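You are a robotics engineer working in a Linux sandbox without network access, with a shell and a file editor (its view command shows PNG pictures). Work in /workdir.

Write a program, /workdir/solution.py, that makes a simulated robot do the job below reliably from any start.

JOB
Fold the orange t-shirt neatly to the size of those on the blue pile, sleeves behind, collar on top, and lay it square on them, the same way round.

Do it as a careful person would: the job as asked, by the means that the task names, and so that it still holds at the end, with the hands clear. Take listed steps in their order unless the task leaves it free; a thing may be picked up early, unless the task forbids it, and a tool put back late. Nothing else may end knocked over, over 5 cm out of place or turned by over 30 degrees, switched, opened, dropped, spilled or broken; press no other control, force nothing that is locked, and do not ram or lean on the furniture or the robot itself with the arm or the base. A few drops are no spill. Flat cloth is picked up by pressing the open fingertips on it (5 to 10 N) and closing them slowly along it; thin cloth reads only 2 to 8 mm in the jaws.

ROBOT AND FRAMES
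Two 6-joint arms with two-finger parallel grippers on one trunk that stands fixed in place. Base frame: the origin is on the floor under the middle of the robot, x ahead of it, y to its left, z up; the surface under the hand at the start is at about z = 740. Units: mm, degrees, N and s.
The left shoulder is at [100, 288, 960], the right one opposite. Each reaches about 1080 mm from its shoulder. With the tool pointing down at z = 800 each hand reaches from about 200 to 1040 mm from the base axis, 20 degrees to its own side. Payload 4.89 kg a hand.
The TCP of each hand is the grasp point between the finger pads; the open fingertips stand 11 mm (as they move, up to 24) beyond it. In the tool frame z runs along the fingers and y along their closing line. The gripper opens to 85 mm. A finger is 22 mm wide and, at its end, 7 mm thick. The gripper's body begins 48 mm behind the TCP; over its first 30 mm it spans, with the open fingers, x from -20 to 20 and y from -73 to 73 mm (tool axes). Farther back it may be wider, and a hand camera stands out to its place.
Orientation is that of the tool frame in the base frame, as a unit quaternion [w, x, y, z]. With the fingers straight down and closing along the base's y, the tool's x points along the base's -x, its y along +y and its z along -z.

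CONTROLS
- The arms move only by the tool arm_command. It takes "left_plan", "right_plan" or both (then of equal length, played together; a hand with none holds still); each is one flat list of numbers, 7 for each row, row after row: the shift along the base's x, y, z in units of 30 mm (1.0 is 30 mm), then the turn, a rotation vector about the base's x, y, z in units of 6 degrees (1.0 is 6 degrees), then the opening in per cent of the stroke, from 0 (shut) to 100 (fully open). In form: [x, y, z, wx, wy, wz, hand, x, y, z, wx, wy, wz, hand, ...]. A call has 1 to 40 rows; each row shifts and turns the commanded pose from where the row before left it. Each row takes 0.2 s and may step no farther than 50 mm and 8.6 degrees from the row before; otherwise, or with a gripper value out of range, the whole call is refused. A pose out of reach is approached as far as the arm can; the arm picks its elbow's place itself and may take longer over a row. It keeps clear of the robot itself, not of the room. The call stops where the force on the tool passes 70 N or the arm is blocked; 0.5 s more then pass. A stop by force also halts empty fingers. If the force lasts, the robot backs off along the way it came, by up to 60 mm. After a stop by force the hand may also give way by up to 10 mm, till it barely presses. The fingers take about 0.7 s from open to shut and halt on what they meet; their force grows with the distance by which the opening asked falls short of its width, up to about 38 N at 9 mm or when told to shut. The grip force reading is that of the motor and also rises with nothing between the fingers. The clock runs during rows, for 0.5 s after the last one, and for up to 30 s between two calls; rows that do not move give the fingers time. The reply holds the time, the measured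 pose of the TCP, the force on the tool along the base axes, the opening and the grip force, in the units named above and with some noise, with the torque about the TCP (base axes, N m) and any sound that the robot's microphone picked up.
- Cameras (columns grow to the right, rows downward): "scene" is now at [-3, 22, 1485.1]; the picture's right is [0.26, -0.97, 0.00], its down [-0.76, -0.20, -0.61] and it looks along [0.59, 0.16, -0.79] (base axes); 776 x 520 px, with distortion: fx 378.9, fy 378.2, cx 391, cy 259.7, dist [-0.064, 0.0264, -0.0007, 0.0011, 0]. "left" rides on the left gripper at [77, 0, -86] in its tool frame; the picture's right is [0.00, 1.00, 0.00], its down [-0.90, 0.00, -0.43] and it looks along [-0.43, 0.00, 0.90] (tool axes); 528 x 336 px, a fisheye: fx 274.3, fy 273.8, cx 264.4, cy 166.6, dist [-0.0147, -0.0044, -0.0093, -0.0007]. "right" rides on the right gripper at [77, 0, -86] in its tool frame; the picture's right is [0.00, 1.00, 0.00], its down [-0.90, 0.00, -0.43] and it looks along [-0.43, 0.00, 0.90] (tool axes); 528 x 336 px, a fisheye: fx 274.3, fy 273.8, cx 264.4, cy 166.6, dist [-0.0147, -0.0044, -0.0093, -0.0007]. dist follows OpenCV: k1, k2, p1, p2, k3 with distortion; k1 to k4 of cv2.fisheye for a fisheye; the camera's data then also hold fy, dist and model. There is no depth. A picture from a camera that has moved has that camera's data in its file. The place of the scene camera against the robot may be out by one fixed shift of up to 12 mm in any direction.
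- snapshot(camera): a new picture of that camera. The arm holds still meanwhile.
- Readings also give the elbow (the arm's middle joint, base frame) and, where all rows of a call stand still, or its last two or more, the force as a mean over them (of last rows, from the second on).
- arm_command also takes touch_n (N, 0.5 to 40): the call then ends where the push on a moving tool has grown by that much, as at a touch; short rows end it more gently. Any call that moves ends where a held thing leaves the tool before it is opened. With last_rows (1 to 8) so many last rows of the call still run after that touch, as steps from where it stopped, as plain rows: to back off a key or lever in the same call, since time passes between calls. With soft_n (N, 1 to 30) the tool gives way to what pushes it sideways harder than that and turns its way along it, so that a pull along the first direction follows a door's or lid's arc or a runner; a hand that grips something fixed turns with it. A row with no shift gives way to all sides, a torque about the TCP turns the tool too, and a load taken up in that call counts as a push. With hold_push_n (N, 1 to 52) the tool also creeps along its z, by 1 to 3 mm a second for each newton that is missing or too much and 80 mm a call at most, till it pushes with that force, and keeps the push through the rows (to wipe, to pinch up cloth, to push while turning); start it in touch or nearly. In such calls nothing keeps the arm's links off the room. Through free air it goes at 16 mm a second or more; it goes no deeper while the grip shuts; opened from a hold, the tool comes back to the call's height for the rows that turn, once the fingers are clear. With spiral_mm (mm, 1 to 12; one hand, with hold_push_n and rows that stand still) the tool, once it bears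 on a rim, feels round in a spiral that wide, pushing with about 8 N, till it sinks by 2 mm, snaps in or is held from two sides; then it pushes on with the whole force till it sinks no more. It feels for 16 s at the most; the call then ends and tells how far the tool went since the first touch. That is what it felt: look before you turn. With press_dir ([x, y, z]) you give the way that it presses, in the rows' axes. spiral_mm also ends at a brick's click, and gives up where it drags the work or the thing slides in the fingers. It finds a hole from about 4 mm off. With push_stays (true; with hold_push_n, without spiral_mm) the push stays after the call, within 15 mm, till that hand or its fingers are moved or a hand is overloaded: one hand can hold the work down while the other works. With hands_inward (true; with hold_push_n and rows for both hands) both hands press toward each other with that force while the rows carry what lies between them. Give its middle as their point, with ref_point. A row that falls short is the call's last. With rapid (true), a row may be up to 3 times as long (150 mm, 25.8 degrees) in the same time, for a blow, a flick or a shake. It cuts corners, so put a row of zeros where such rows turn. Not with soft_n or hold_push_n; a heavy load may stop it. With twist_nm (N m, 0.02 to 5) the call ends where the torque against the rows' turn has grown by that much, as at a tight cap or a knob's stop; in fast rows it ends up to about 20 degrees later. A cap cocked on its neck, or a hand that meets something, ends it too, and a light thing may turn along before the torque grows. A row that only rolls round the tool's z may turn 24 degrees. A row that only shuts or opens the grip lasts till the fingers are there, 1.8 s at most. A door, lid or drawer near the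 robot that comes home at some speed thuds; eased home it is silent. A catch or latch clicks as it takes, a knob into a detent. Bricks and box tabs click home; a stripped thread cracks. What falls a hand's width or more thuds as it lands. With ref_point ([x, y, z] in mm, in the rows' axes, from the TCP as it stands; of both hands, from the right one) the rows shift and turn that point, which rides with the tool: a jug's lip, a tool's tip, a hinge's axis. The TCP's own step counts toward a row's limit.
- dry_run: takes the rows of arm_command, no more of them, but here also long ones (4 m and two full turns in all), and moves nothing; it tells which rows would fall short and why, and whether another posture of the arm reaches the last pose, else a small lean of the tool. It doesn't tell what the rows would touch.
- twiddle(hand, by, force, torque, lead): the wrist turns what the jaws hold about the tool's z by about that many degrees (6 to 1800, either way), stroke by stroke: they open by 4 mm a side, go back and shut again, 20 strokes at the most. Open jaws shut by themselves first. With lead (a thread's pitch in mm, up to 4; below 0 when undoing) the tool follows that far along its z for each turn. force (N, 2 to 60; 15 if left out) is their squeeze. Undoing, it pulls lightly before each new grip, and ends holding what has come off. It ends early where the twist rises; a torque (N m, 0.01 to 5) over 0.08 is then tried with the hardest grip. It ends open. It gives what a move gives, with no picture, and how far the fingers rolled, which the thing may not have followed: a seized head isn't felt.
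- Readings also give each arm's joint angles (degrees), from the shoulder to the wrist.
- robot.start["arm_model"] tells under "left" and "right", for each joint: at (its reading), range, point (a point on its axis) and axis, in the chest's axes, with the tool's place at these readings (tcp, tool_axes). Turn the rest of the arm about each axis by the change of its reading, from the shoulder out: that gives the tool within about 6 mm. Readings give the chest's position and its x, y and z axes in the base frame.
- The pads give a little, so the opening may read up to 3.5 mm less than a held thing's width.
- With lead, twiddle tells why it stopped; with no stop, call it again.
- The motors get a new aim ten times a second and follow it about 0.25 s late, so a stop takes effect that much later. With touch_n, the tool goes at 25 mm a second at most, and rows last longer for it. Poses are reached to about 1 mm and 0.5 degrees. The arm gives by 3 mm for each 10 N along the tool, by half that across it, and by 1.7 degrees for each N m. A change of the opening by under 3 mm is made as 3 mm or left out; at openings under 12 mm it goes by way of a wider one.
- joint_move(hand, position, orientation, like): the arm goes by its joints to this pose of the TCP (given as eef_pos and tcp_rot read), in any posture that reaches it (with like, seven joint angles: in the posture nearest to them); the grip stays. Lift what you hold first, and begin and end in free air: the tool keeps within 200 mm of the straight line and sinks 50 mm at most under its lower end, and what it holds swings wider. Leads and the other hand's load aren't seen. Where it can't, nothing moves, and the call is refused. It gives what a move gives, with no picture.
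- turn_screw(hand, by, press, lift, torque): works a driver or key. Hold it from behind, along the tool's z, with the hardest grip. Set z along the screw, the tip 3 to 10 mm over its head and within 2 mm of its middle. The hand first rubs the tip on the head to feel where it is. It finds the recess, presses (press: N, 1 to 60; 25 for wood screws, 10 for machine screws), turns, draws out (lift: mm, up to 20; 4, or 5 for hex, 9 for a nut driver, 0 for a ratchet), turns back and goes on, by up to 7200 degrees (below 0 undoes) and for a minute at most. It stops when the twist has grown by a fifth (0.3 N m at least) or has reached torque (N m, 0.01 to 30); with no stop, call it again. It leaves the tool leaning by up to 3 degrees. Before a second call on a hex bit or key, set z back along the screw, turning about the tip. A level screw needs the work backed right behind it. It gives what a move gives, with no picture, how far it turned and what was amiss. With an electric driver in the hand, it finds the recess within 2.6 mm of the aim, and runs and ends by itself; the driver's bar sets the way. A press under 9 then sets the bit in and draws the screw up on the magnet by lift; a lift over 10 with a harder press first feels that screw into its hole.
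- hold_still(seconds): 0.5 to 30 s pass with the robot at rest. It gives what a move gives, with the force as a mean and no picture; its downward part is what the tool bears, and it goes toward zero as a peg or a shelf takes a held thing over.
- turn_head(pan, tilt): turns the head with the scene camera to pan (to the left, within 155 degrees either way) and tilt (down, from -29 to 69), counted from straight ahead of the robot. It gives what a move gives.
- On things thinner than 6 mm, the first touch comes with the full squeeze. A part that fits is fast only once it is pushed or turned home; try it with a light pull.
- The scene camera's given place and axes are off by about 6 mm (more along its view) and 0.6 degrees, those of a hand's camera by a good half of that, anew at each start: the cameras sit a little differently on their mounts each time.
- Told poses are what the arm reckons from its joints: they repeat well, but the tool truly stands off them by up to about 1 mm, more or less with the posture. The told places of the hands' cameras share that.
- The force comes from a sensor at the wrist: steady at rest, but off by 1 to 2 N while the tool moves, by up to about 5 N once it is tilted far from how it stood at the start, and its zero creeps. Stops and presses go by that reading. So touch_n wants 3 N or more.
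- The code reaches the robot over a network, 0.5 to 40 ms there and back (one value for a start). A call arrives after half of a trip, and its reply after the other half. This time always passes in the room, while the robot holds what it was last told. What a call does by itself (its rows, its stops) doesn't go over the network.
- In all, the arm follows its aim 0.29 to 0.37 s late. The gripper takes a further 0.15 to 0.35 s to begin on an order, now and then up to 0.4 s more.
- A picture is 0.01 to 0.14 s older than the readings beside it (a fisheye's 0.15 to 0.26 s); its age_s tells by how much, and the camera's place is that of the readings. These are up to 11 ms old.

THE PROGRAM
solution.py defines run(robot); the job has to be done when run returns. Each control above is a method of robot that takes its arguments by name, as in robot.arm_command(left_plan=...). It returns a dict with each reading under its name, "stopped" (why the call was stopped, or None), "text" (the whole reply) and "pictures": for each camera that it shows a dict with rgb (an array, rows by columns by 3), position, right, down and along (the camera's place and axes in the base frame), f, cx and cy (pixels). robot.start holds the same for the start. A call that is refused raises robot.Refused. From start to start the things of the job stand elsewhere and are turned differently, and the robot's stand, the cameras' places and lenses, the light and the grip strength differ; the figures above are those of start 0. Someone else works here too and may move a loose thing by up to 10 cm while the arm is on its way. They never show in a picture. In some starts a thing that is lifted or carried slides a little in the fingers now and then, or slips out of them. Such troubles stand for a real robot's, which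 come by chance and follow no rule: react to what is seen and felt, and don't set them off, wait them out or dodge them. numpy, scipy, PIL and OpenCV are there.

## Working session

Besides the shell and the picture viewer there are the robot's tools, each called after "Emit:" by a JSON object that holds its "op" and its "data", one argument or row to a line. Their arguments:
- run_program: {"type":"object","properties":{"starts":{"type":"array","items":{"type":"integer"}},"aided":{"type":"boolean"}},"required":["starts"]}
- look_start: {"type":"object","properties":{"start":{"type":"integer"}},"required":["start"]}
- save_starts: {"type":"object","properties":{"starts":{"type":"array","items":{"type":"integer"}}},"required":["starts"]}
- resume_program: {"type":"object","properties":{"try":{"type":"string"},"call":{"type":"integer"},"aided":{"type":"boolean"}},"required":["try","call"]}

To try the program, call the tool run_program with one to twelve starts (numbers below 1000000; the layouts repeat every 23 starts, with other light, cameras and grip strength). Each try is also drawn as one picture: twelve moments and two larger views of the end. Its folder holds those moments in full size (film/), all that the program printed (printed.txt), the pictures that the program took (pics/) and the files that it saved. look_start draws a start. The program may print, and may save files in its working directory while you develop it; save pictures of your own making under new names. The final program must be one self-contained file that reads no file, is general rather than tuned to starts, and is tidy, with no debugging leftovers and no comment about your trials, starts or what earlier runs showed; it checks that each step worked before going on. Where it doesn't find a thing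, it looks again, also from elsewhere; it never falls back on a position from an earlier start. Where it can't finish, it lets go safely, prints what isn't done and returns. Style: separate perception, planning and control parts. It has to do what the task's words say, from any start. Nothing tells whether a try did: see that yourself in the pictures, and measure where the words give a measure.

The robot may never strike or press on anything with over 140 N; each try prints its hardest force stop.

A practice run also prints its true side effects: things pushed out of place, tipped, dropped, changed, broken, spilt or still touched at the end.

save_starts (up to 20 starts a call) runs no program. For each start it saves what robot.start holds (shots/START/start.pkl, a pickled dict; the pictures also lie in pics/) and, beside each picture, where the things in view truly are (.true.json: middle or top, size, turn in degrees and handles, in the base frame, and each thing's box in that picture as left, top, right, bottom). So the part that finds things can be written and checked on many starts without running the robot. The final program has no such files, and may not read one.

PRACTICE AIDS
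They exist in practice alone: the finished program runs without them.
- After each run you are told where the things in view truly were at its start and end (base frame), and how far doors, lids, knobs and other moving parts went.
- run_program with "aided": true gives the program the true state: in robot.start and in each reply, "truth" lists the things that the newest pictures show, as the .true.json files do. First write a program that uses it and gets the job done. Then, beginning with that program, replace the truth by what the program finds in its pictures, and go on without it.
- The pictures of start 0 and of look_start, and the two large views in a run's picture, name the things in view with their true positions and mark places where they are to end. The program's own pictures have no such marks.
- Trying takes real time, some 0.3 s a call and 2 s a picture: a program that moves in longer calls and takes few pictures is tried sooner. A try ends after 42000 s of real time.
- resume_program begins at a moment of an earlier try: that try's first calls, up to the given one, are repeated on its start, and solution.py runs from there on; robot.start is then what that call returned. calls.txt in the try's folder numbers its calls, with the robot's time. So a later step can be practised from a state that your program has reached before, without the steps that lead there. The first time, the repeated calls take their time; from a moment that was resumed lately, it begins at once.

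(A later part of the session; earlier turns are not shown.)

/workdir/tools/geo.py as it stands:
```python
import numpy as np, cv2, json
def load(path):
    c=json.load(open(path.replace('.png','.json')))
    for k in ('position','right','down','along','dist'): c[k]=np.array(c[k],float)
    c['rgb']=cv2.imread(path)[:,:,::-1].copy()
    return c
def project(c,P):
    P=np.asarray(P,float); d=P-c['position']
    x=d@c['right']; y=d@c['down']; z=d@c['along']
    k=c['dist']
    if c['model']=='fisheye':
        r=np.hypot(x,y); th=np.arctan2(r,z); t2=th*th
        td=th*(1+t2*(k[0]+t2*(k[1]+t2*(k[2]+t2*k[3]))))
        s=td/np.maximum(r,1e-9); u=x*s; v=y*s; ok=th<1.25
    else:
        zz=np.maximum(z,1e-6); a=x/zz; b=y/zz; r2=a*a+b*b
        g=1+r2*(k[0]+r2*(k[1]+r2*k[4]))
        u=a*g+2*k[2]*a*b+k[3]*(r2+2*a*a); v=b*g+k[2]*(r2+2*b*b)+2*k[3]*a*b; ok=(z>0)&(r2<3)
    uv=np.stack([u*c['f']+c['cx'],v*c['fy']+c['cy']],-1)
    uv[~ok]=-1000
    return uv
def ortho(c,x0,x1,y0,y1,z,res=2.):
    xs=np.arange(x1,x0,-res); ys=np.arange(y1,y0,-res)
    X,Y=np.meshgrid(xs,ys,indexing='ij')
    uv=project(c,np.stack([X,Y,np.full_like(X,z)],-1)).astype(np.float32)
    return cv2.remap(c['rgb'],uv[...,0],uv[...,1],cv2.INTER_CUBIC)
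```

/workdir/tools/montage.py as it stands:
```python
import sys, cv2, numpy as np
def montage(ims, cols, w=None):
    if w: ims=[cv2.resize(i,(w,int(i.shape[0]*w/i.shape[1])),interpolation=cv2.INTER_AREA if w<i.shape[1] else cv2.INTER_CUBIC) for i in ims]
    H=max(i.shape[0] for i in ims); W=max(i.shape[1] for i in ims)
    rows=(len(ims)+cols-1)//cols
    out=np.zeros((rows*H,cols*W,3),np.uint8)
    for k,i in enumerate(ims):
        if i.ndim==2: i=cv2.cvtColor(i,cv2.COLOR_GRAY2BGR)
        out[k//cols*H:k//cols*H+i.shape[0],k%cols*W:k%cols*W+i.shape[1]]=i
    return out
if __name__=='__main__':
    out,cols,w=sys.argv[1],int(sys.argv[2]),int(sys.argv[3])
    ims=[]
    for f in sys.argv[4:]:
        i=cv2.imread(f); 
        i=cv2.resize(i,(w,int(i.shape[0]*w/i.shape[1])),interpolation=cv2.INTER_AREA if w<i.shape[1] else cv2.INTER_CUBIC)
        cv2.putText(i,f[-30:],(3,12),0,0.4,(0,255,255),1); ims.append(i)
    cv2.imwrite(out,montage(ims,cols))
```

```bash
cd /workdir; head -c 9000 runs/006_start5/printed.txt
```

```text
     truth [[550,91,742],[601,25,745],[584,-30,741],[591,150,741]] neck [708.0, -2.0, 749.0] top 828.0
#1 job t1.1 W2  | [665,374,1051] F[0.0,-0.2,-0.2] w85.1 | [545,-129,1042] F[-0.1,0.0,0.0] w85.1
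#2 job t3.0 W6  | [654,49,1039] F[-0.6,1.0,-0.6] w85.1 | [597,-293,1070] F[-0.6,-0.3,-0.7] w85.1
far [559. 174.] [591.0, 150.0, 741.0]
#6 job t4.8 W14  | [655,49,1040] F[-0.9,0.3,-0.7] w85.1 | [499,-520,1079] F[0.0,0.0,-0.3] w85.1
#7 pinch t7.1 W17  | [576,159,825] F[0.4,-0.1,0.3] w40.5 | [500,-519,1080] F[-0.4,0.1,-0.2] w85.1
     tip [576. 159.] [ 1. -7.]
#9 pinch t8.5 W30  | [578,152,743] F[-0.1,0.8,4.3] w40.5 | [500,-520,1081] F[-0.5,-0.1,-0.2] w85.1
     press {'left': np.float64(4.0)}
#10 pinch t14.2 W168  | [578,151,744] F[-2.0,0.4,8.7] w5.9 | [500,-519,1081] F[-0.6,0.0,-0.6] w85.1
#12 job t17.0 W235  | [589,1,1337] F[0.1,0.1,-0.3] w5.3 | [500,-519,1081] F[0.0,0.6,0.0] w85.1
#13 job t23.3 W366  | [590,530,760] F[-0.2,-1.2,0.5] w5.3 | [625,60,1069] F[0.0,-0.4,-0.3] w85.1
     truth [[617,321,742],[553,71,751],[611,134,741],[599,523,763]] neck [645.0, 295.0, 742.0] top 792.0
#15 pinch t25.2 W405  | [590,530,760] F[-0.1,-1.2,0.4] w5.3 | [567,94,826] F[0.0,0.6,0.3] w40.5
     tip [567.  94.] [-12.   3.]
#17 pinch t26.6 W435  | [590,530,760] F[0.2,-1.3,0.6] w5.3 | [555,97,742] F[0.0,-0.3,0.7] w40.5
     press {'right': np.float64(0.4)}
#18 pinch t29.3 W498  | [590,530,760] F[-0.1,-0.9,0.4] w5.3 | [555,97,743] F[-1.5,0.8,6.1] w4.4
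#20 hang t31.4 W550  | [370,434,1110] F[0.6,-0.1,-0.8] w5.3 | [370,5,1107] F[0.0,0.5,-0.6] w4.0
#21 hang t32.4 W570  | [370,448,1110] F[-0.2,-1.4,-0.9] w5.3 | [370,-8,1110] F[-0.2,1.0,-0.6] w4.0
   held 455 T 1.2
     truth [[333,231,909],[364,-32,1108],[381,146,768],[380,441,1113]] neck [379.0, 405.0, 879.0] top 1137.0
#23 lay t36.0 W655  | [739,447,755] F[-0.7,-0.4,0.0] w5.3 | [739,-8,754] F[0.0,1.0,-0.4] w4.0
#24 release t38.1 W705  | [739,447,755] F[-0.3,0.2,0.5] w5.3 | [748,-17,864] F[0.0,0.1,-0.4] w24.0
#25 look t40.0 W751  | [739,447,755] F[-0.5,-0.2,0.3] w5.3 | [595,180,1140] F[-0.6,0.6,-1.0] w85.1
     truth [[538,233,757],[741,-20,749],[418,155,747],[748,440,758]] neck [539.0, 412.0, 742.0] top 782.0
diag [521.84781797 409.80092612] -43.696878161510675 0.5854983329772949
#28 pinch t42.1 W805  | [739,447,755] F[-0.6,-0.3,0.1] w5.3 | [437,158,825] F[0.3,0.1,0.1] w31.7
     refine [429. 160.] [-13.  -1.]
#30 pinch t43.5 W840  | [739,447,755] F[-0.4,0.0,0.2] w5.3 | [425,156,743] F[-0.2,-0.3,1.0] w31.7
     press {'right': np.float64(0.9)}
#31 pinch t45.2 W883  | [739,447,755] F[-0.7,0.2,-0.3] w5.3 | [425,157,743] F[0.4,-0.4,5.1] w2.4
#33 hang t47.8 W952  | [370,430,1149] F[0.0,-0.5,-0.7] w4.8 | [369,-10,1148] F[-0.2,1.3,-0.9] w2.4
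#34 hang t48.7 W974  | [370,443,1150] F[-0.4,-2.5,-0.8] w4.8 | [370,-22,1150] F[0.2,2.4,-0.9] w2.4
   held 465 T 2.4
     truth [[421,251,974],[409,148,822],[373,-26,1153],[381,445,1153]] neck [354.0, 233.0, 1043.0] top 1178.0
#36 lay t52.5 W1068  | [781,442,754] F[-0.5,-2.1,0.4] w4.8 | [780,-23,755] F[-0.2,1.7,-0.5] w2.4
#37 release t54.8 W1115  | [788,452,865] F[0.4,-0.1,-0.5] w24.0 | [788,-31,864] F[-0.3,0.0,-0.4] w24.4
#38 look t57.2 W1128  | [595,345,1120] F[-0.1,0.4,-0.9] w84.7 | [595,75,1120] F[-0.2,-0.3,-0.6] w85.1
     truth [[659,246,742],[494,182,746],[771,-5,745],[809,462,746]] neck [677.0, 249.0, 765.0] top 785.0
skirt [965.31320774 312.02927959] 184.48073490062237 0.15655475854873657
#42 pinch t59.4 W1136  | [493,428,825] F[-0.3,-0.6,0.1] w31.7 | [518,124,825] F[-0.1,0.5,0.3] w30.4
     refine [485. 428.] [0. 0.]
     refine [509. 123.] [0. 0.]
#45 pinch t60.8 W1141  | [493,429,742] F[-0.1,0.1,0.9] w31.7 | [517,124,742] F[0.4,0.1,0.2] w30.4
     press {'left': np.float64(0.8), 'right': np.float64(-0.1)}
#46 pinch t62.5 W1145  | [494,429,741] F[-0.1,0.4,3.9] w0.0 | [517,124,741] F[-0.2,0.3,1.1] w0.0
#49 hang t65.1 W1154  | [350,350,1249] F[0.3,-0.1,-0.2] w0.0 | [350,49,1250] F[0.1,0.0,-0.4] w0.0
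   held 300 T 0.1
     truth [[659,246,742],[494,182,746],[771,-5,745],[809,462,746]] neck [677.0, 249.0, 765.0] top 785.0
#51 job t68.3 W1163  | [724,349,940] F[-0.4,0.1,-0.1] w0.0 | [725,50,940] F[-0.8,0.2,0.2] w0.0
     truth [[659,246,742],[494,182,746],[771,-5,745],[809,462,746]] neck [677.0, 249.0, 765.0] top 785.0
#55 job t70.6 W1172  | [525,350,855] F[0.7,0.3,0.1] w0.0 | [525,50,855] F[-0.1,0.2,0.1] w0.0
     truth [[659,246,742],[494,182,746],[771,-5,745],[809,462,746]] neck [677.0, 249.0, 765.0] top 785.0
shoulders [425.74234282 160.31299819] -10.338617089411937 0.09617342799901962
#59 job t72.4 W1180  | [450,351,754] F[-0.3,-0.1,0.2] w0.0 | [450,50,754] F[0.0,0.0,-0.1] w0.0
#60 release t74.5 W1184  | [438,351,864] F[0.0,-0.1,-1.0] w24.0 | [437,50,864] F[-0.5,-0.1,-0.3] w24.0
#61 look t76.5 W1188  | [555,334,1070] F[-0.6,0.0,-0.9] w85.1 | [555,65,1070] F[-0.7,-0.1,-1.0] w85.1
     truth [[659,246,742],[494,182,746],[771,-5,745],[809,462,746]] neck [677.0, 249.0, 765.0] top 785.0
half [426.55908201 187.22727416] -6.78304788286242 0.03371647745370865
#65 pinch t79.0 W1197  | [604,398,825] F[0.1,-0.3,0.0] w31.2 | [550,-59,825] F[-0.1,0.3,0.0] w31.2
     refine [609. 405.] [0. 0.]
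     refine [553. -67.] [0. 0.]
#68 pinch t80.4 W1203  | [604,399,742] F[0.2,-0.3,0.2] w31.2 | [550,-59,742] F[-0.3,-0.1,0.4] w31.2
     press {'left': np.float64(0.2), 'right': np.float64(0.4)}
#69 pinch t82.0 W1206  | [604,399,741] F[0.0,-0.1,3.4] w0.0 | [550,-59,741] F[-0.4,-0.6,2.3] w0.0
#72 fold_sleeve t84.1 W1215  | [571,177,755] F[-0.2,0.2,0.5] w0.0 | [550,-59,741] F[-0.7,0.6,2.7] w0.0
#74 release t86.7 W1231  | [590,129,865] F[-0.2,0.3,-0.2] w24.0 | [550,-59,741] F[-0.6,-0.1,2.6] w0.0
#75 job t88.4 W1235  | [612,441,1070] F[-0.6,0.0,-1.1] w84.7 | [550,-59,741] F[-0.7,-0.9,2.6] w0.0
#77 fold_sleeve t91.6 W1244  | [612,441,1070] F[0.0,0.1,-0.7] w84.7 | [569,161,763] F[1.1,-1.0,0.9] w0.0
#79 release t95.1 W1266  | [612,441,1070] F[-0.3,-0.1,-0.6] w84.7 | [599,204,872] F[0.8,-0.8,0.4] w24.0
#80 look t96.8 W1270  | [581,308,1020] F[0.0,0.8,-0.2] w84.7 | [581,38,1020] F[-0.4,0.3,-0.8] w85.1
     truth [[659,246,742],[496,183,748],[771,-5,745],[809,463,746]] neck [677.0, 249.0, 765.0] top 785.0
package [  98.77150599 -109.18078852] [386.04524087 319.92140908]
#84 pinch t99.0 W1279  | [664,242,825] F[-0.3,0.5,-0.2] w43.6 | [645,79,825] F[0.3,0.0,-0.5] w44.4
     refine [673. 241.] [0. 0.]
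     refine [653.  78.] [0. 0.]
#87 pinch t100.4 W1292  | [665,242,748] F[-0.1,0.3,1.1] w43.6 | [645,78,747] F[-0.2,0.2,-0.5] w44.4
     press {'left': np.float64(1.3), 'right': np.float64(0.0)}
#88 pinch t102.4 W1331  | [665,242,747] F[0.9,0.0,2.8] w7.9 | [645,79,746] F[-0.3,-0.4,-0.2] w0.0
#91 hang t105.0 W1392  | [716,-190,1048] F[0.2,-0.1,0.1] w7.7 | [675,-349,1049] F[-0.1,0.4,0.0] w0.0
   held 164 T 0.2
     truth [[717,-190,1043],[678,-175,874],[722,-285,795],[695,-79,828]] neck [718.0, -185.0, 1055.0] top 1065.0
#95 carry t108.2 W1466  | [495,-129,802] F[1.1,-0.4,1.8] w7.7 | [451,-288,801] F[1.2,-0.3,1.5] w0.0
     truth [[499,-129,797],[641,-162,783],[702,-271,755],[670,-102,752]] neck [491.0, -123.0, 808.0] top 843.0
#97 release t110.8 W1514  | [454,-119,911] F[0.6,-0.3,0.9] w23.5 | [410,-276,911] F[0.3,-0.6,0.6] w24.0
#98 look t112.9 W1518  | [454,-118,911] F[0.6,-0.7,1.2] w23.5 | [597,-234,1040] F[-0.9,0.0,-0.5] w85.1
     truth [[499,-125,796],[642,-162,783],[702,-271,755],[670,-102,752]] neck [491.0, -117.0, 810.0] top 837.0
```

```bash
cd /workdir && head -c 9000 runs/006_start13/printed.txt; ls runs/006_start13/pics runs/006_start13/film
```

```text
     truth [[513,-41,742],[581,-88,745],[582,-145,741],[533,28,741]] neck [691.0, -80.0, 749.0] top 828.0
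#1 job t1.1 W2  | [674,208,997] F[0.1,-0.2,0.1] w85.3 | [602,-312,991] F[0.0,0.1,0.1] w85.3
#2 job t2.6 W5  | [625,-59,1040] F[-0.4,-1.0,-0.2] w85.3 | [755,-385,1070] F[-0.4,-0.2,1.0] w85.3
far [498.  42.] [533.0, 28.0, 741.0]
#6 job t4.2 W12  | [626,-59,1040] F[-0.4,-0.3,0.2] w85.3 | [499,-520,1081] F[0.1,0.6,-0.1] w85.3
#7 pinch t5.7 W14  | [516,31,825] F[0.4,0.0,-0.1] w40.3 | [499,-520,1080] F[-0.2,0.1,0.5] w85.3
     tip [516.  30.] [ 3. -8.]
#9 pinch t7.0 W28  | [519,21,743] F[-0.6,-0.4,3.8] w40.3 | [499,-520,1080] F[-0.4,-0.4,0.4] w85.3
     press {'left': np.float64(3.9)}
#10 pinch t9.7 W94  | [519,21,745] F[-0.1,-1.6,10.1] w6.1 | [499,-520,1080] F[0.2,-0.3,0.2] w85.3
#12 job t12.4 W160  | [640,-99,1336] F[0.9,-0.2,-0.8] w6.1 | [499,-520,1080] F[0.1,-0.2,0.3] w85.3
#13 job t18.2 W283  | [641,429,760] F[-0.2,-1.5,0.0] w6.1 | [675,-40,1070] F[-0.7,-0.2,0.6] w85.3
     truth [[636,222,741],[596,-31,749],[623,15,742],[650,420,750]] neck [674.0, 236.0, 747.0] top 781.0
#15 pinch t20.0 W329  | [641,429,760] F[0.0,-0.8,0.4] w6.1 | [609,-16,826] F[-0.1,0.1,0.4] w40.3
     tip [609. -16.] [-6.  9.]
#17 pinch t21.3 W363  | [641,429,760] F[0.6,-0.9,0.1] w6.1 | [604,-7,742] F[-0.1,-0.1,2.1] w40.3
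     press {'right': np.float64(1.7)}
#18 pinch t23.2 W409  | [641,429,761] F[0.6,-1.0,0.1] w6.1 | [604,-6,743] F[-1.2,0.1,6.4] w4.0
#20 hang t25.3 W456  | [419,335,1110] F[-0.4,-0.5,-0.8] w6.1 | [420,-95,1107] F[0.1,0.5,-0.1] w3.6
#21 hang t26.1 W475  | [420,347,1110] F[-0.1,-1.0,-0.2] w6.1 | [420,-108,1110] F[0.4,1.5,0.1] w3.6
   held 455 T 1.2
     truth [[396,139,908],[412,-132,1106],[426,34,780],[428,339,1100]] neck [437.0, 300.0, 874.0] top 1131.0
#23 lay t29.6 W553  | [789,348,755] F[-0.5,-1.2,1.7] w6.1 | [789,-107,753] F[-0.4,0.8,0.3] w3.6
#24 release t31.7 W604  | [789,348,755] F[-0.4,-0.3,1.4] w6.1 | [798,-116,864] F[0.0,0.2,-0.1] w23.8
#25 look t33.4 W646  | [790,348,755] F[-0.6,-0.4,1.1] w6.1 | [644,80,1140] F[0.2,-0.1,-0.6] w85.0
     truth [[596,152,751],[790,-121,746],[482,48,742],[796,338,748]] neck [586.0, 311.0, 742.0] top 776.0
diag [570.88375078 302.7833655 ] -43.34384952065687 0.762800931930542
#28 pinch t35.2 W693  | [789,348,755] F[-0.5,-0.5,1.8] w6.1 | [488,50,825] F[0.4,0.1,0.4] w31.3
     refine [479.  52.] [7. 1.]
#30 pinch t36.5 W726  | [789,348,755] F[-0.9,-0.7,1.4] w6.1 | [495,52,743] F[-0.1,0.1,2.8] w31.3
     press {'right': np.float64(2.4)}
#31 pinch t38.0 W765  | [789,348,755] F[-0.8,-0.9,1.5] w6.1 | [496,52,743] F[1.1,0.0,5.6] w2.9
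#33 hang t40.5 W831  | [420,329,1150] F[0.2,-1.9,-0.9] w5.8 | [419,-110,1148] F[0.2,1.7,-0.6] w2.9
   held 440 T 1.8
     truth [[457,301,926],[426,42,809],[422,-116,1152],[429,329,1140]] neck [408.0, 132.0, 1023.0] top 1173.0
#35 lay t44.3 W927  | [830,330,755] F[-0.8,-2.1,0.9] w5.8 | [830,-110,754] F[-0.8,1.2,-0.1] w2.9
#36 release t46.3 W968  | [838,340,865] F[-0.3,-0.6,-0.3] w23.8 | [839,-119,865] F[0.0,0.2,-0.3] w23.8
#37 look t48.6 W981  | [645,245,1119] F[-0.9,-0.4,0.0] w85.0 | [645,-25,1120] F[-0.1,-0.2,0.2] w85.3
     truth [[674,370,742],[520,67,744],[828,-110,754],[838,335,764]] neck [717.0, 142.0, 758.0] top 784.0
skirt [964.97846149 -88.30132587] 157.80689061368028 0.26905742287635803
#41 pinch t50.5 W988  | [606,233,825] F[-0.4,-0.9,-0.2] w31.3 | [483,-66,825] F[0.5,0.2,0.1] w31.7
     refine [609. 241.] [ 2. -1.]
     refine [480. -74.] [0. 0.]
#44 pinch t51.9 W1000  | [608,232,743] F[-1.0,-0.5,4.8] w31.3 | [484,-66,742] F[0.2,0.2,0.3] w31.7
     press {'left': np.float64(5.0), 'right': np.float64(0.2)}
#45 pinch t53.7 W1033  | [608,232,744] F[0.4,-0.6,5.4] w3.6 | [484,-66,741] F[-0.3,0.0,2.4] w0.0
#48 hang t56.4 W1080  | [400,252,1247] F[0.1,-0.7,-0.7] w3.6 | [400,-53,1249] F[0.3,-0.3,-0.8] w0.0
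   held 305 T 0.2
     truth [[346,191,1124],[353,215,1083],[439,202,791],[408,310,825]] neck [363.0, 315.0, 805.0] top 1257.0
#50 job t59.5 W1129  | [774,253,940] F[-0.3,0.2,-0.2] w3.6 | [775,-53,940] F[-0.3,0.1,0.6] w0.0
     truth [[699,200,821],[686,228,789],[540,220,742],[490,317,754]] neck [452.0, 305.0, 744.0] top 948.0
#54 job t61.6 W1166  | [575,253,856] F[-0.5,-0.5,-0.1] w3.6 | [575,-52,855] F[-0.1,-0.2,0.9] w0.0
     truth [[633,217,752],[671,235,751],[539,220,742],[490,317,754]] neck [452.0, 305.0, 745.0] top 868.0
shoulders [420.34289411 157.11921695] 0.2638336951280248 0.14753395318984985
#58 job t63.5 W1204  | [493,253,756] F[1.5,-0.5,5.6] w3.6 | [492,-53,754] F[0.0,-0.1,0.6] w0.0
#59 release t66.7 W1273  | [486,264,864] F[-0.1,-0.3,0.2] w24.5 | [487,-64,865] F[0.0,-0.4,-0.3] w24.1
#60 look t68.3 W1281  | [605,235,1070] F[-1.0,-0.6,0.0] w85.0 | [604,-35,1069] F[-0.8,-0.2,0.4] w85.3
     truth [[602,222,747],[632,241,750],[524,216,742],[481,331,751]] neck [430.0, 305.0, 748.0] top 805.0
half [449.90544642 104.53684323] -7.2821050439496355 0.09861985594034195
#64 pinch t70.0 W1289  | [647,302,825] F[-0.1,-0.8,0.2] w31.3 | [590,-136,825] F[0.6,0.2,0.5] w31.7
     refine [651. 309.] [0. 0.]
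     refine [ 593. -144.] [0. 0.]
#67 pinch t72.1 W1337  | [647,301,754] F[-4.6,-2.4,27.1] w32.4 | [590,-136,742] F[0.1,-0.3,0.4] w31.7
     press {'left': np.float64(26.9), 'right': np.float64(-0.1)}
#68 pinch t73.7 W1406  | [647,301,755] F[-2.0,-3.1,17.8] w6.5 | [590,-136,741] F[-0.8,0.4,2.7] w0.0
#71 fold_sleeve t75.6 W1457  | [612,103,751] F[-0.5,0.5,2.1] w3.2 | [590,-136,741] F[-1.3,0.9,3.6] w0.0
#73 release t77.9 W1508  | [630,54,860] F[0.3,-0.4,-0.4] w24.5 | [590,-136,741] F[-0.6,-0.4,2.7] w0.0
#74 job t79.6 W1527  | [638,357,1070] F[-0.8,-0.5,0.4] w85.3 | [591,-136,741] F[0.3,0.2,2.6] w0.0
#76 fold_sleeve t81.6 W1541  | [638,357,1070] F[-0.4,-1.1,0.2] w85.3 | [609,67,758] F[-0.1,-0.1,0.5] w0.0
#78 release t83.9 W1579  | [638,357,1070] F[-0.2,-1.1,0.1] w85.3 | [616,76,868] F[0.1,-0.4,-0.4] w24.1
#79 look t85.4 W1591  | [604,224,1020] F[-0.6,-0.4,0.0] w85.3 | [604,-45,1020] F[-0.5,0.0,0.3] w85.3
     truth [[602,165,745],[635,157,755],[523,194,741],[553,302,756]] neck [491.0, 303.0, 748.0] top 816.0
package [-46.50108938   5.05067741] [194.70997995 201.92461429]
#83 pinch t87.0 W1599  | [679,172,825] F[0.2,-0.7,0.3] w46.4 | [653,-18,825] F[-0.1,-0.2,0.0] w46.4
     refine [680. 182.] [0. 0.]
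     refine [653. -28.] [0. 0.]
#86 pinch t88.4 W1608  | [678,171,747] F[-0.2,-0.4,0.3] w46.4 | [655,-17,747] F[0.2,-0.1,-0.2] w46.4
     press {'left': np.float64(0.0), 'right': np.float64(-0.2)}
#87 pinch t89.9 W1613  | [678,171,745] F[0.2,-0.1,-0.2] w0.0 | [655,-17,745] F[0.0,0.2,-0.3] w0.0
#90 hang t92.5 W1621  | [862,-239,1048] F[1.4,0.8,-0.6] w0.0 | [855,-421,1049] F[0.6,0.1,0.3] w0.0
   held 181 T -0.4
     truth [[602,165,745],[635,157,755],[523,194,741],[553,302,756]] neck [491.0, 303.0, 748.0] top 816.0
#94 carry t95.7 W1632  | [620,-231,802] F[1.3,0.2,-0.5] w0.0 | [614,-412,802] F[1.0,0.3,-0.3] w0.0
     truth [[602,165,745],[635,157,755],[523,194,741],[553,302,756]] neck [491.0, 303.0, 748.0] top 816.0
#96 release t98.0 W1638  | [608,-230,911] F[0.9,0.1,-0.8] w24.1 | [603,-411,911] F[1.3,0.3,-0.8] w24.1
#97 look t99.8 W1642  | [609,-230,911] F[1.3,0.1,-0.8] w24.1 | [755,-325,1040] F[-0.5,0.3,0.5] w85.3
     truth [[602,165,745],[635,157,755],[523,194,741],[553,302,756]] neck [491.0, 303.0, 748.0] top 816.0
runs/006_start13/film:
00_0s.png
01_10s.png
02_26s.png
03_33s.png
04_41s.png
05_54s.png
06_60s.png
07_68s.png
08_80s.png
09_85s.png
10_96s.png
11_100s.png

runs/006_start13/pics:
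000_left.json
000_left.png
000_right.json
000_right.png
000_scene.json
000_scene.png
003_left.json
003_left.png
004_right.json
004_right.png
005_scene.json
005_scene.png
008_left.json
008_left.png
012_left.json
012_left.png
016_right.json
016_right.png
018_right.json
018_right.png
021_right.json
021_right.png
025_scene.json
025_scene.png
030_right.json
030_right.png
031_scene.json
031_scene.png
033_right.json
033_right.png
036_right.json
036_right.png
039_scene.json
039_scene.png
044_left.json
044_left.png
045_right.json
045_right.png
046_scene.json
046_scene.png
048_left.json
048_left.png
049_right.json
049_right.png
053_left.json
053_left.png
054_right.json
054_right.png
056_scene.json
056_scene.png
058_left.json
058_left.png
059_right.json
059_right.png
060_scene.json
060_scene.png
062_left.json
062_left.png
063_right.json
063_right.png
064_scene.json
064_scene.png
069_left.json
069_left.png
070_right.json
070_right.png
071_scene.json
071_scene.png
073_left.json
073_left.png
074_right.json
074_right.png
078_left.json
078_left.png
079_right.json
079_right.png
081_left.json
081_left.png
085_left.json
085_left.png
087_right.json
087_right.png
091_left.json
091_left.png
092_right.json
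092_right.png
093_scene.json
093_scene.png
095_left.json
095_left.png
096_right.json
096_right.png
099_left.json
099_left.png
100_right.json
100_right.png
103_scene.json
103_scene.png
104_left.json
104_left.png
105_right.json
105_right.png
107_scene.json
107_scene.png
110_right.json
110_right.png
111_scene.json
111_scene.png
```

View /workdir/runs/006_start5/film.png

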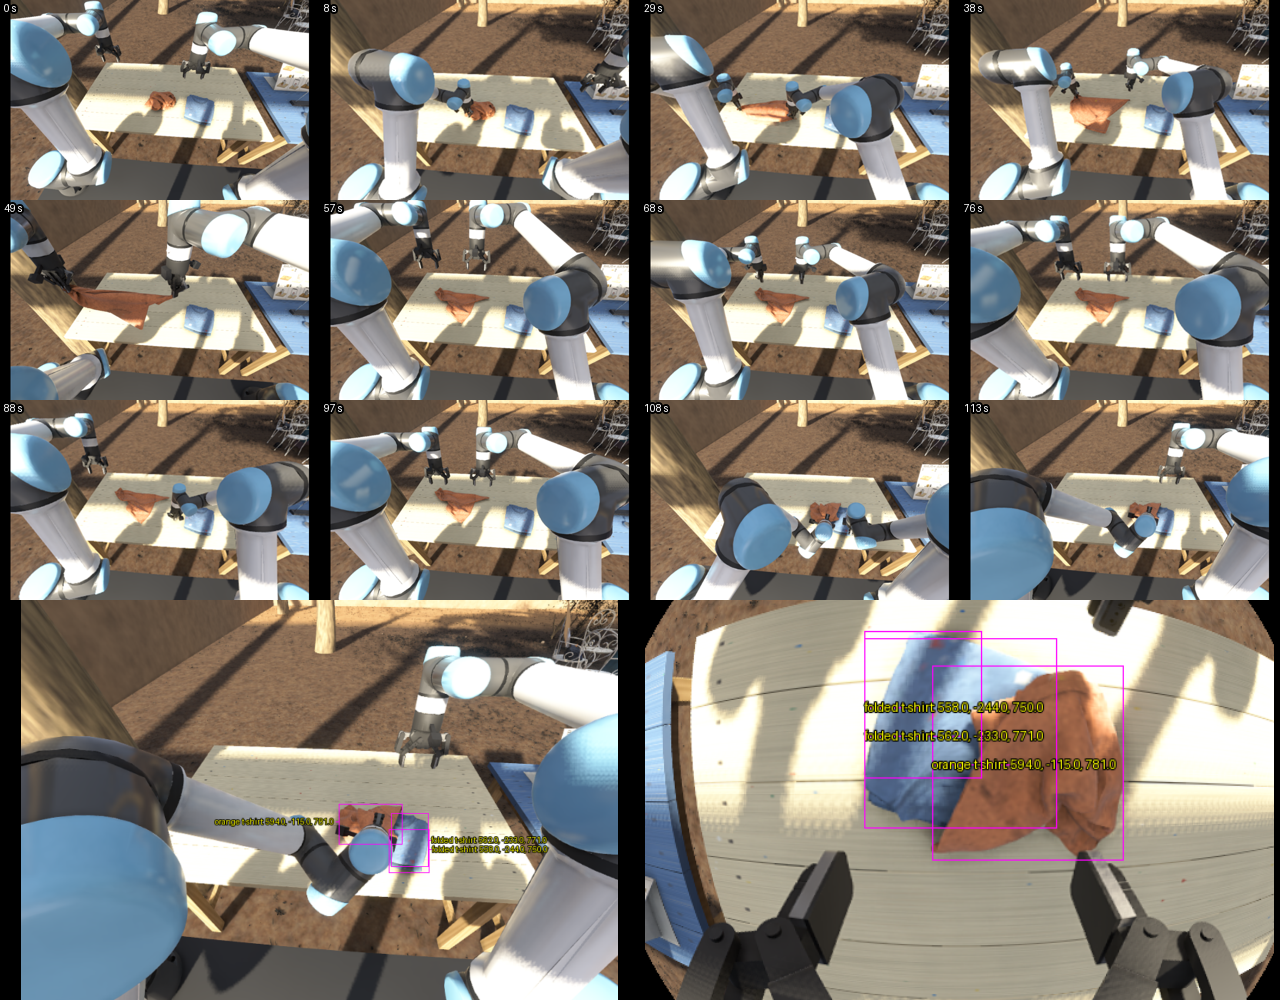

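```bash
cd /workdir && cat tools/rec.py; ls runs/006_start5/pics | grep png | head -24 | tr '\n' ' '; python tools/montage.py view/a.png 3 640 runs/006_start5/pics/{016_right,025_scene,030_right,039_scene,044_left,045_right}.png runs/006_start13/pics/{016_right,025_scene,030_right,039_scene,044_left,045_right}.png
```

```text
"""pictures of a run with the robot's bodies attached"""
import sys,glob,pickle,os,json,numpy as np,cv2
sys.path.insert(0,'/workdir/tools')
from geo import load
def lib(*names):
    G={}; exec(''.join(open(f'/workdir/src/{n}.py').read() for n in names),G); return G
def bodies(G,rd):
    out=[]
    for h in ('left','right'):
        q=rd[h+'_tcp_rot']; R=G['Rotation'].from_quat([*q[1:],q[0]])
        out+=G['Posture'](h,np.array(rd[h+'_eef_pos'])+23*R.apply([0,0,1]),R).rods(rd[h+'_gripper_width'])
    return out
def run_pics(G,run):
    log=pickle.load(open(f'/workdir/runs/{run}/log.pkl','rb')); files=sorted(f for f in glob.glob(f'/workdir/runs/{run}/pics/*.png') if '/000_' not in f)
    out={}; i=0; rd=None
    for e in log:
        if 'snap' in e:
            c=load(files[i]); c['bodies']=bodies(G,rd); c['truth']=e['truth']; c['rd']=rd; out[os.path.basename(files[i])[:-4]]=c; i+=1
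        else: rd=e
    return out
def start_pics(G,n):
    s=pickle.load(open(f'/workdir/shots/{n}/start.pkl','rb')); b=bodies(G,s)
    for c in s['pictures'].values(): c['bodies']=b
    return s
def draw(v,shapes=(),pts=(),label='',layer=None):
    m=v.map
    im=np.dstack([128-100*np.abs(m)+200*np.clip(-m,0,1)*.3,128-100*np.abs(m)+100*np.clip(m,0,1),128-100*np.abs(m)+220*np.clip(m,0,1)]).astype(np.uint8)
    if layer is not None: im=v.layers[layer][0][:,:,::-1].astype(np.uint8).copy()
    for p in shapes:
        for q in p: cv2.circle(im,tuple(((q-v.corner)/v.cell).round().astype(int)[::-1].tolist()),1,(0,255,0),-1)
    for q in pts: cv2.circle(im,tuple(((np.array(q[:2])-v.corner)/v.cell).round().astype(int)[::-1].tolist()),3,(255,255,255),-1)
    im=im[::-1,::-1].copy(); cv2.putText(im,label,(4,12),0,.42,(0,255,255)); return im
000_left.png 000_right.png 000_scene.png 003_left.png 004_right.png 005_scene.png 008_left.png 013_left.png 017_right.png 019_right.png 023_right.png 026_scene.png 031_right.png 032_scene.png 034_right.png 038_right.png 041_scene.png 046_left.png 047_right.png 048_scene.png 050_left.png 051_right.png 055_left.png 056_right.png [ WARN:0@0.007] global loadsave.cpp:275 findDecoder imread_('runs/006_start5/pics/016_right.png'): can't open/read file: check file path/integrity
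Traceback (most recent call last):
  File "/workdir/tools/montage.py", line 16, in <module>
    i=cv2.resize(i,(w,int(i.shape[0]*w/i.shape[1])),interpolation=cv2.INTER_AREA if w<i.shape[1] else cv2.INTER_CUBIC)
                          ^^^^^^^
AttributeError: 'NoneType' object has no attribute 'shape'
```

```bash
cd /workdir && python tools/montage.py view/a.png 3 640 runs/006_start5/pics/{017_right,026_scene,031_right,041_scene,046_left,047_right}.png runs/006_start13/pics/{016_right,025_scene,030_right,039_scene,044_left,045_right}.png
```

```text
(no output)
```

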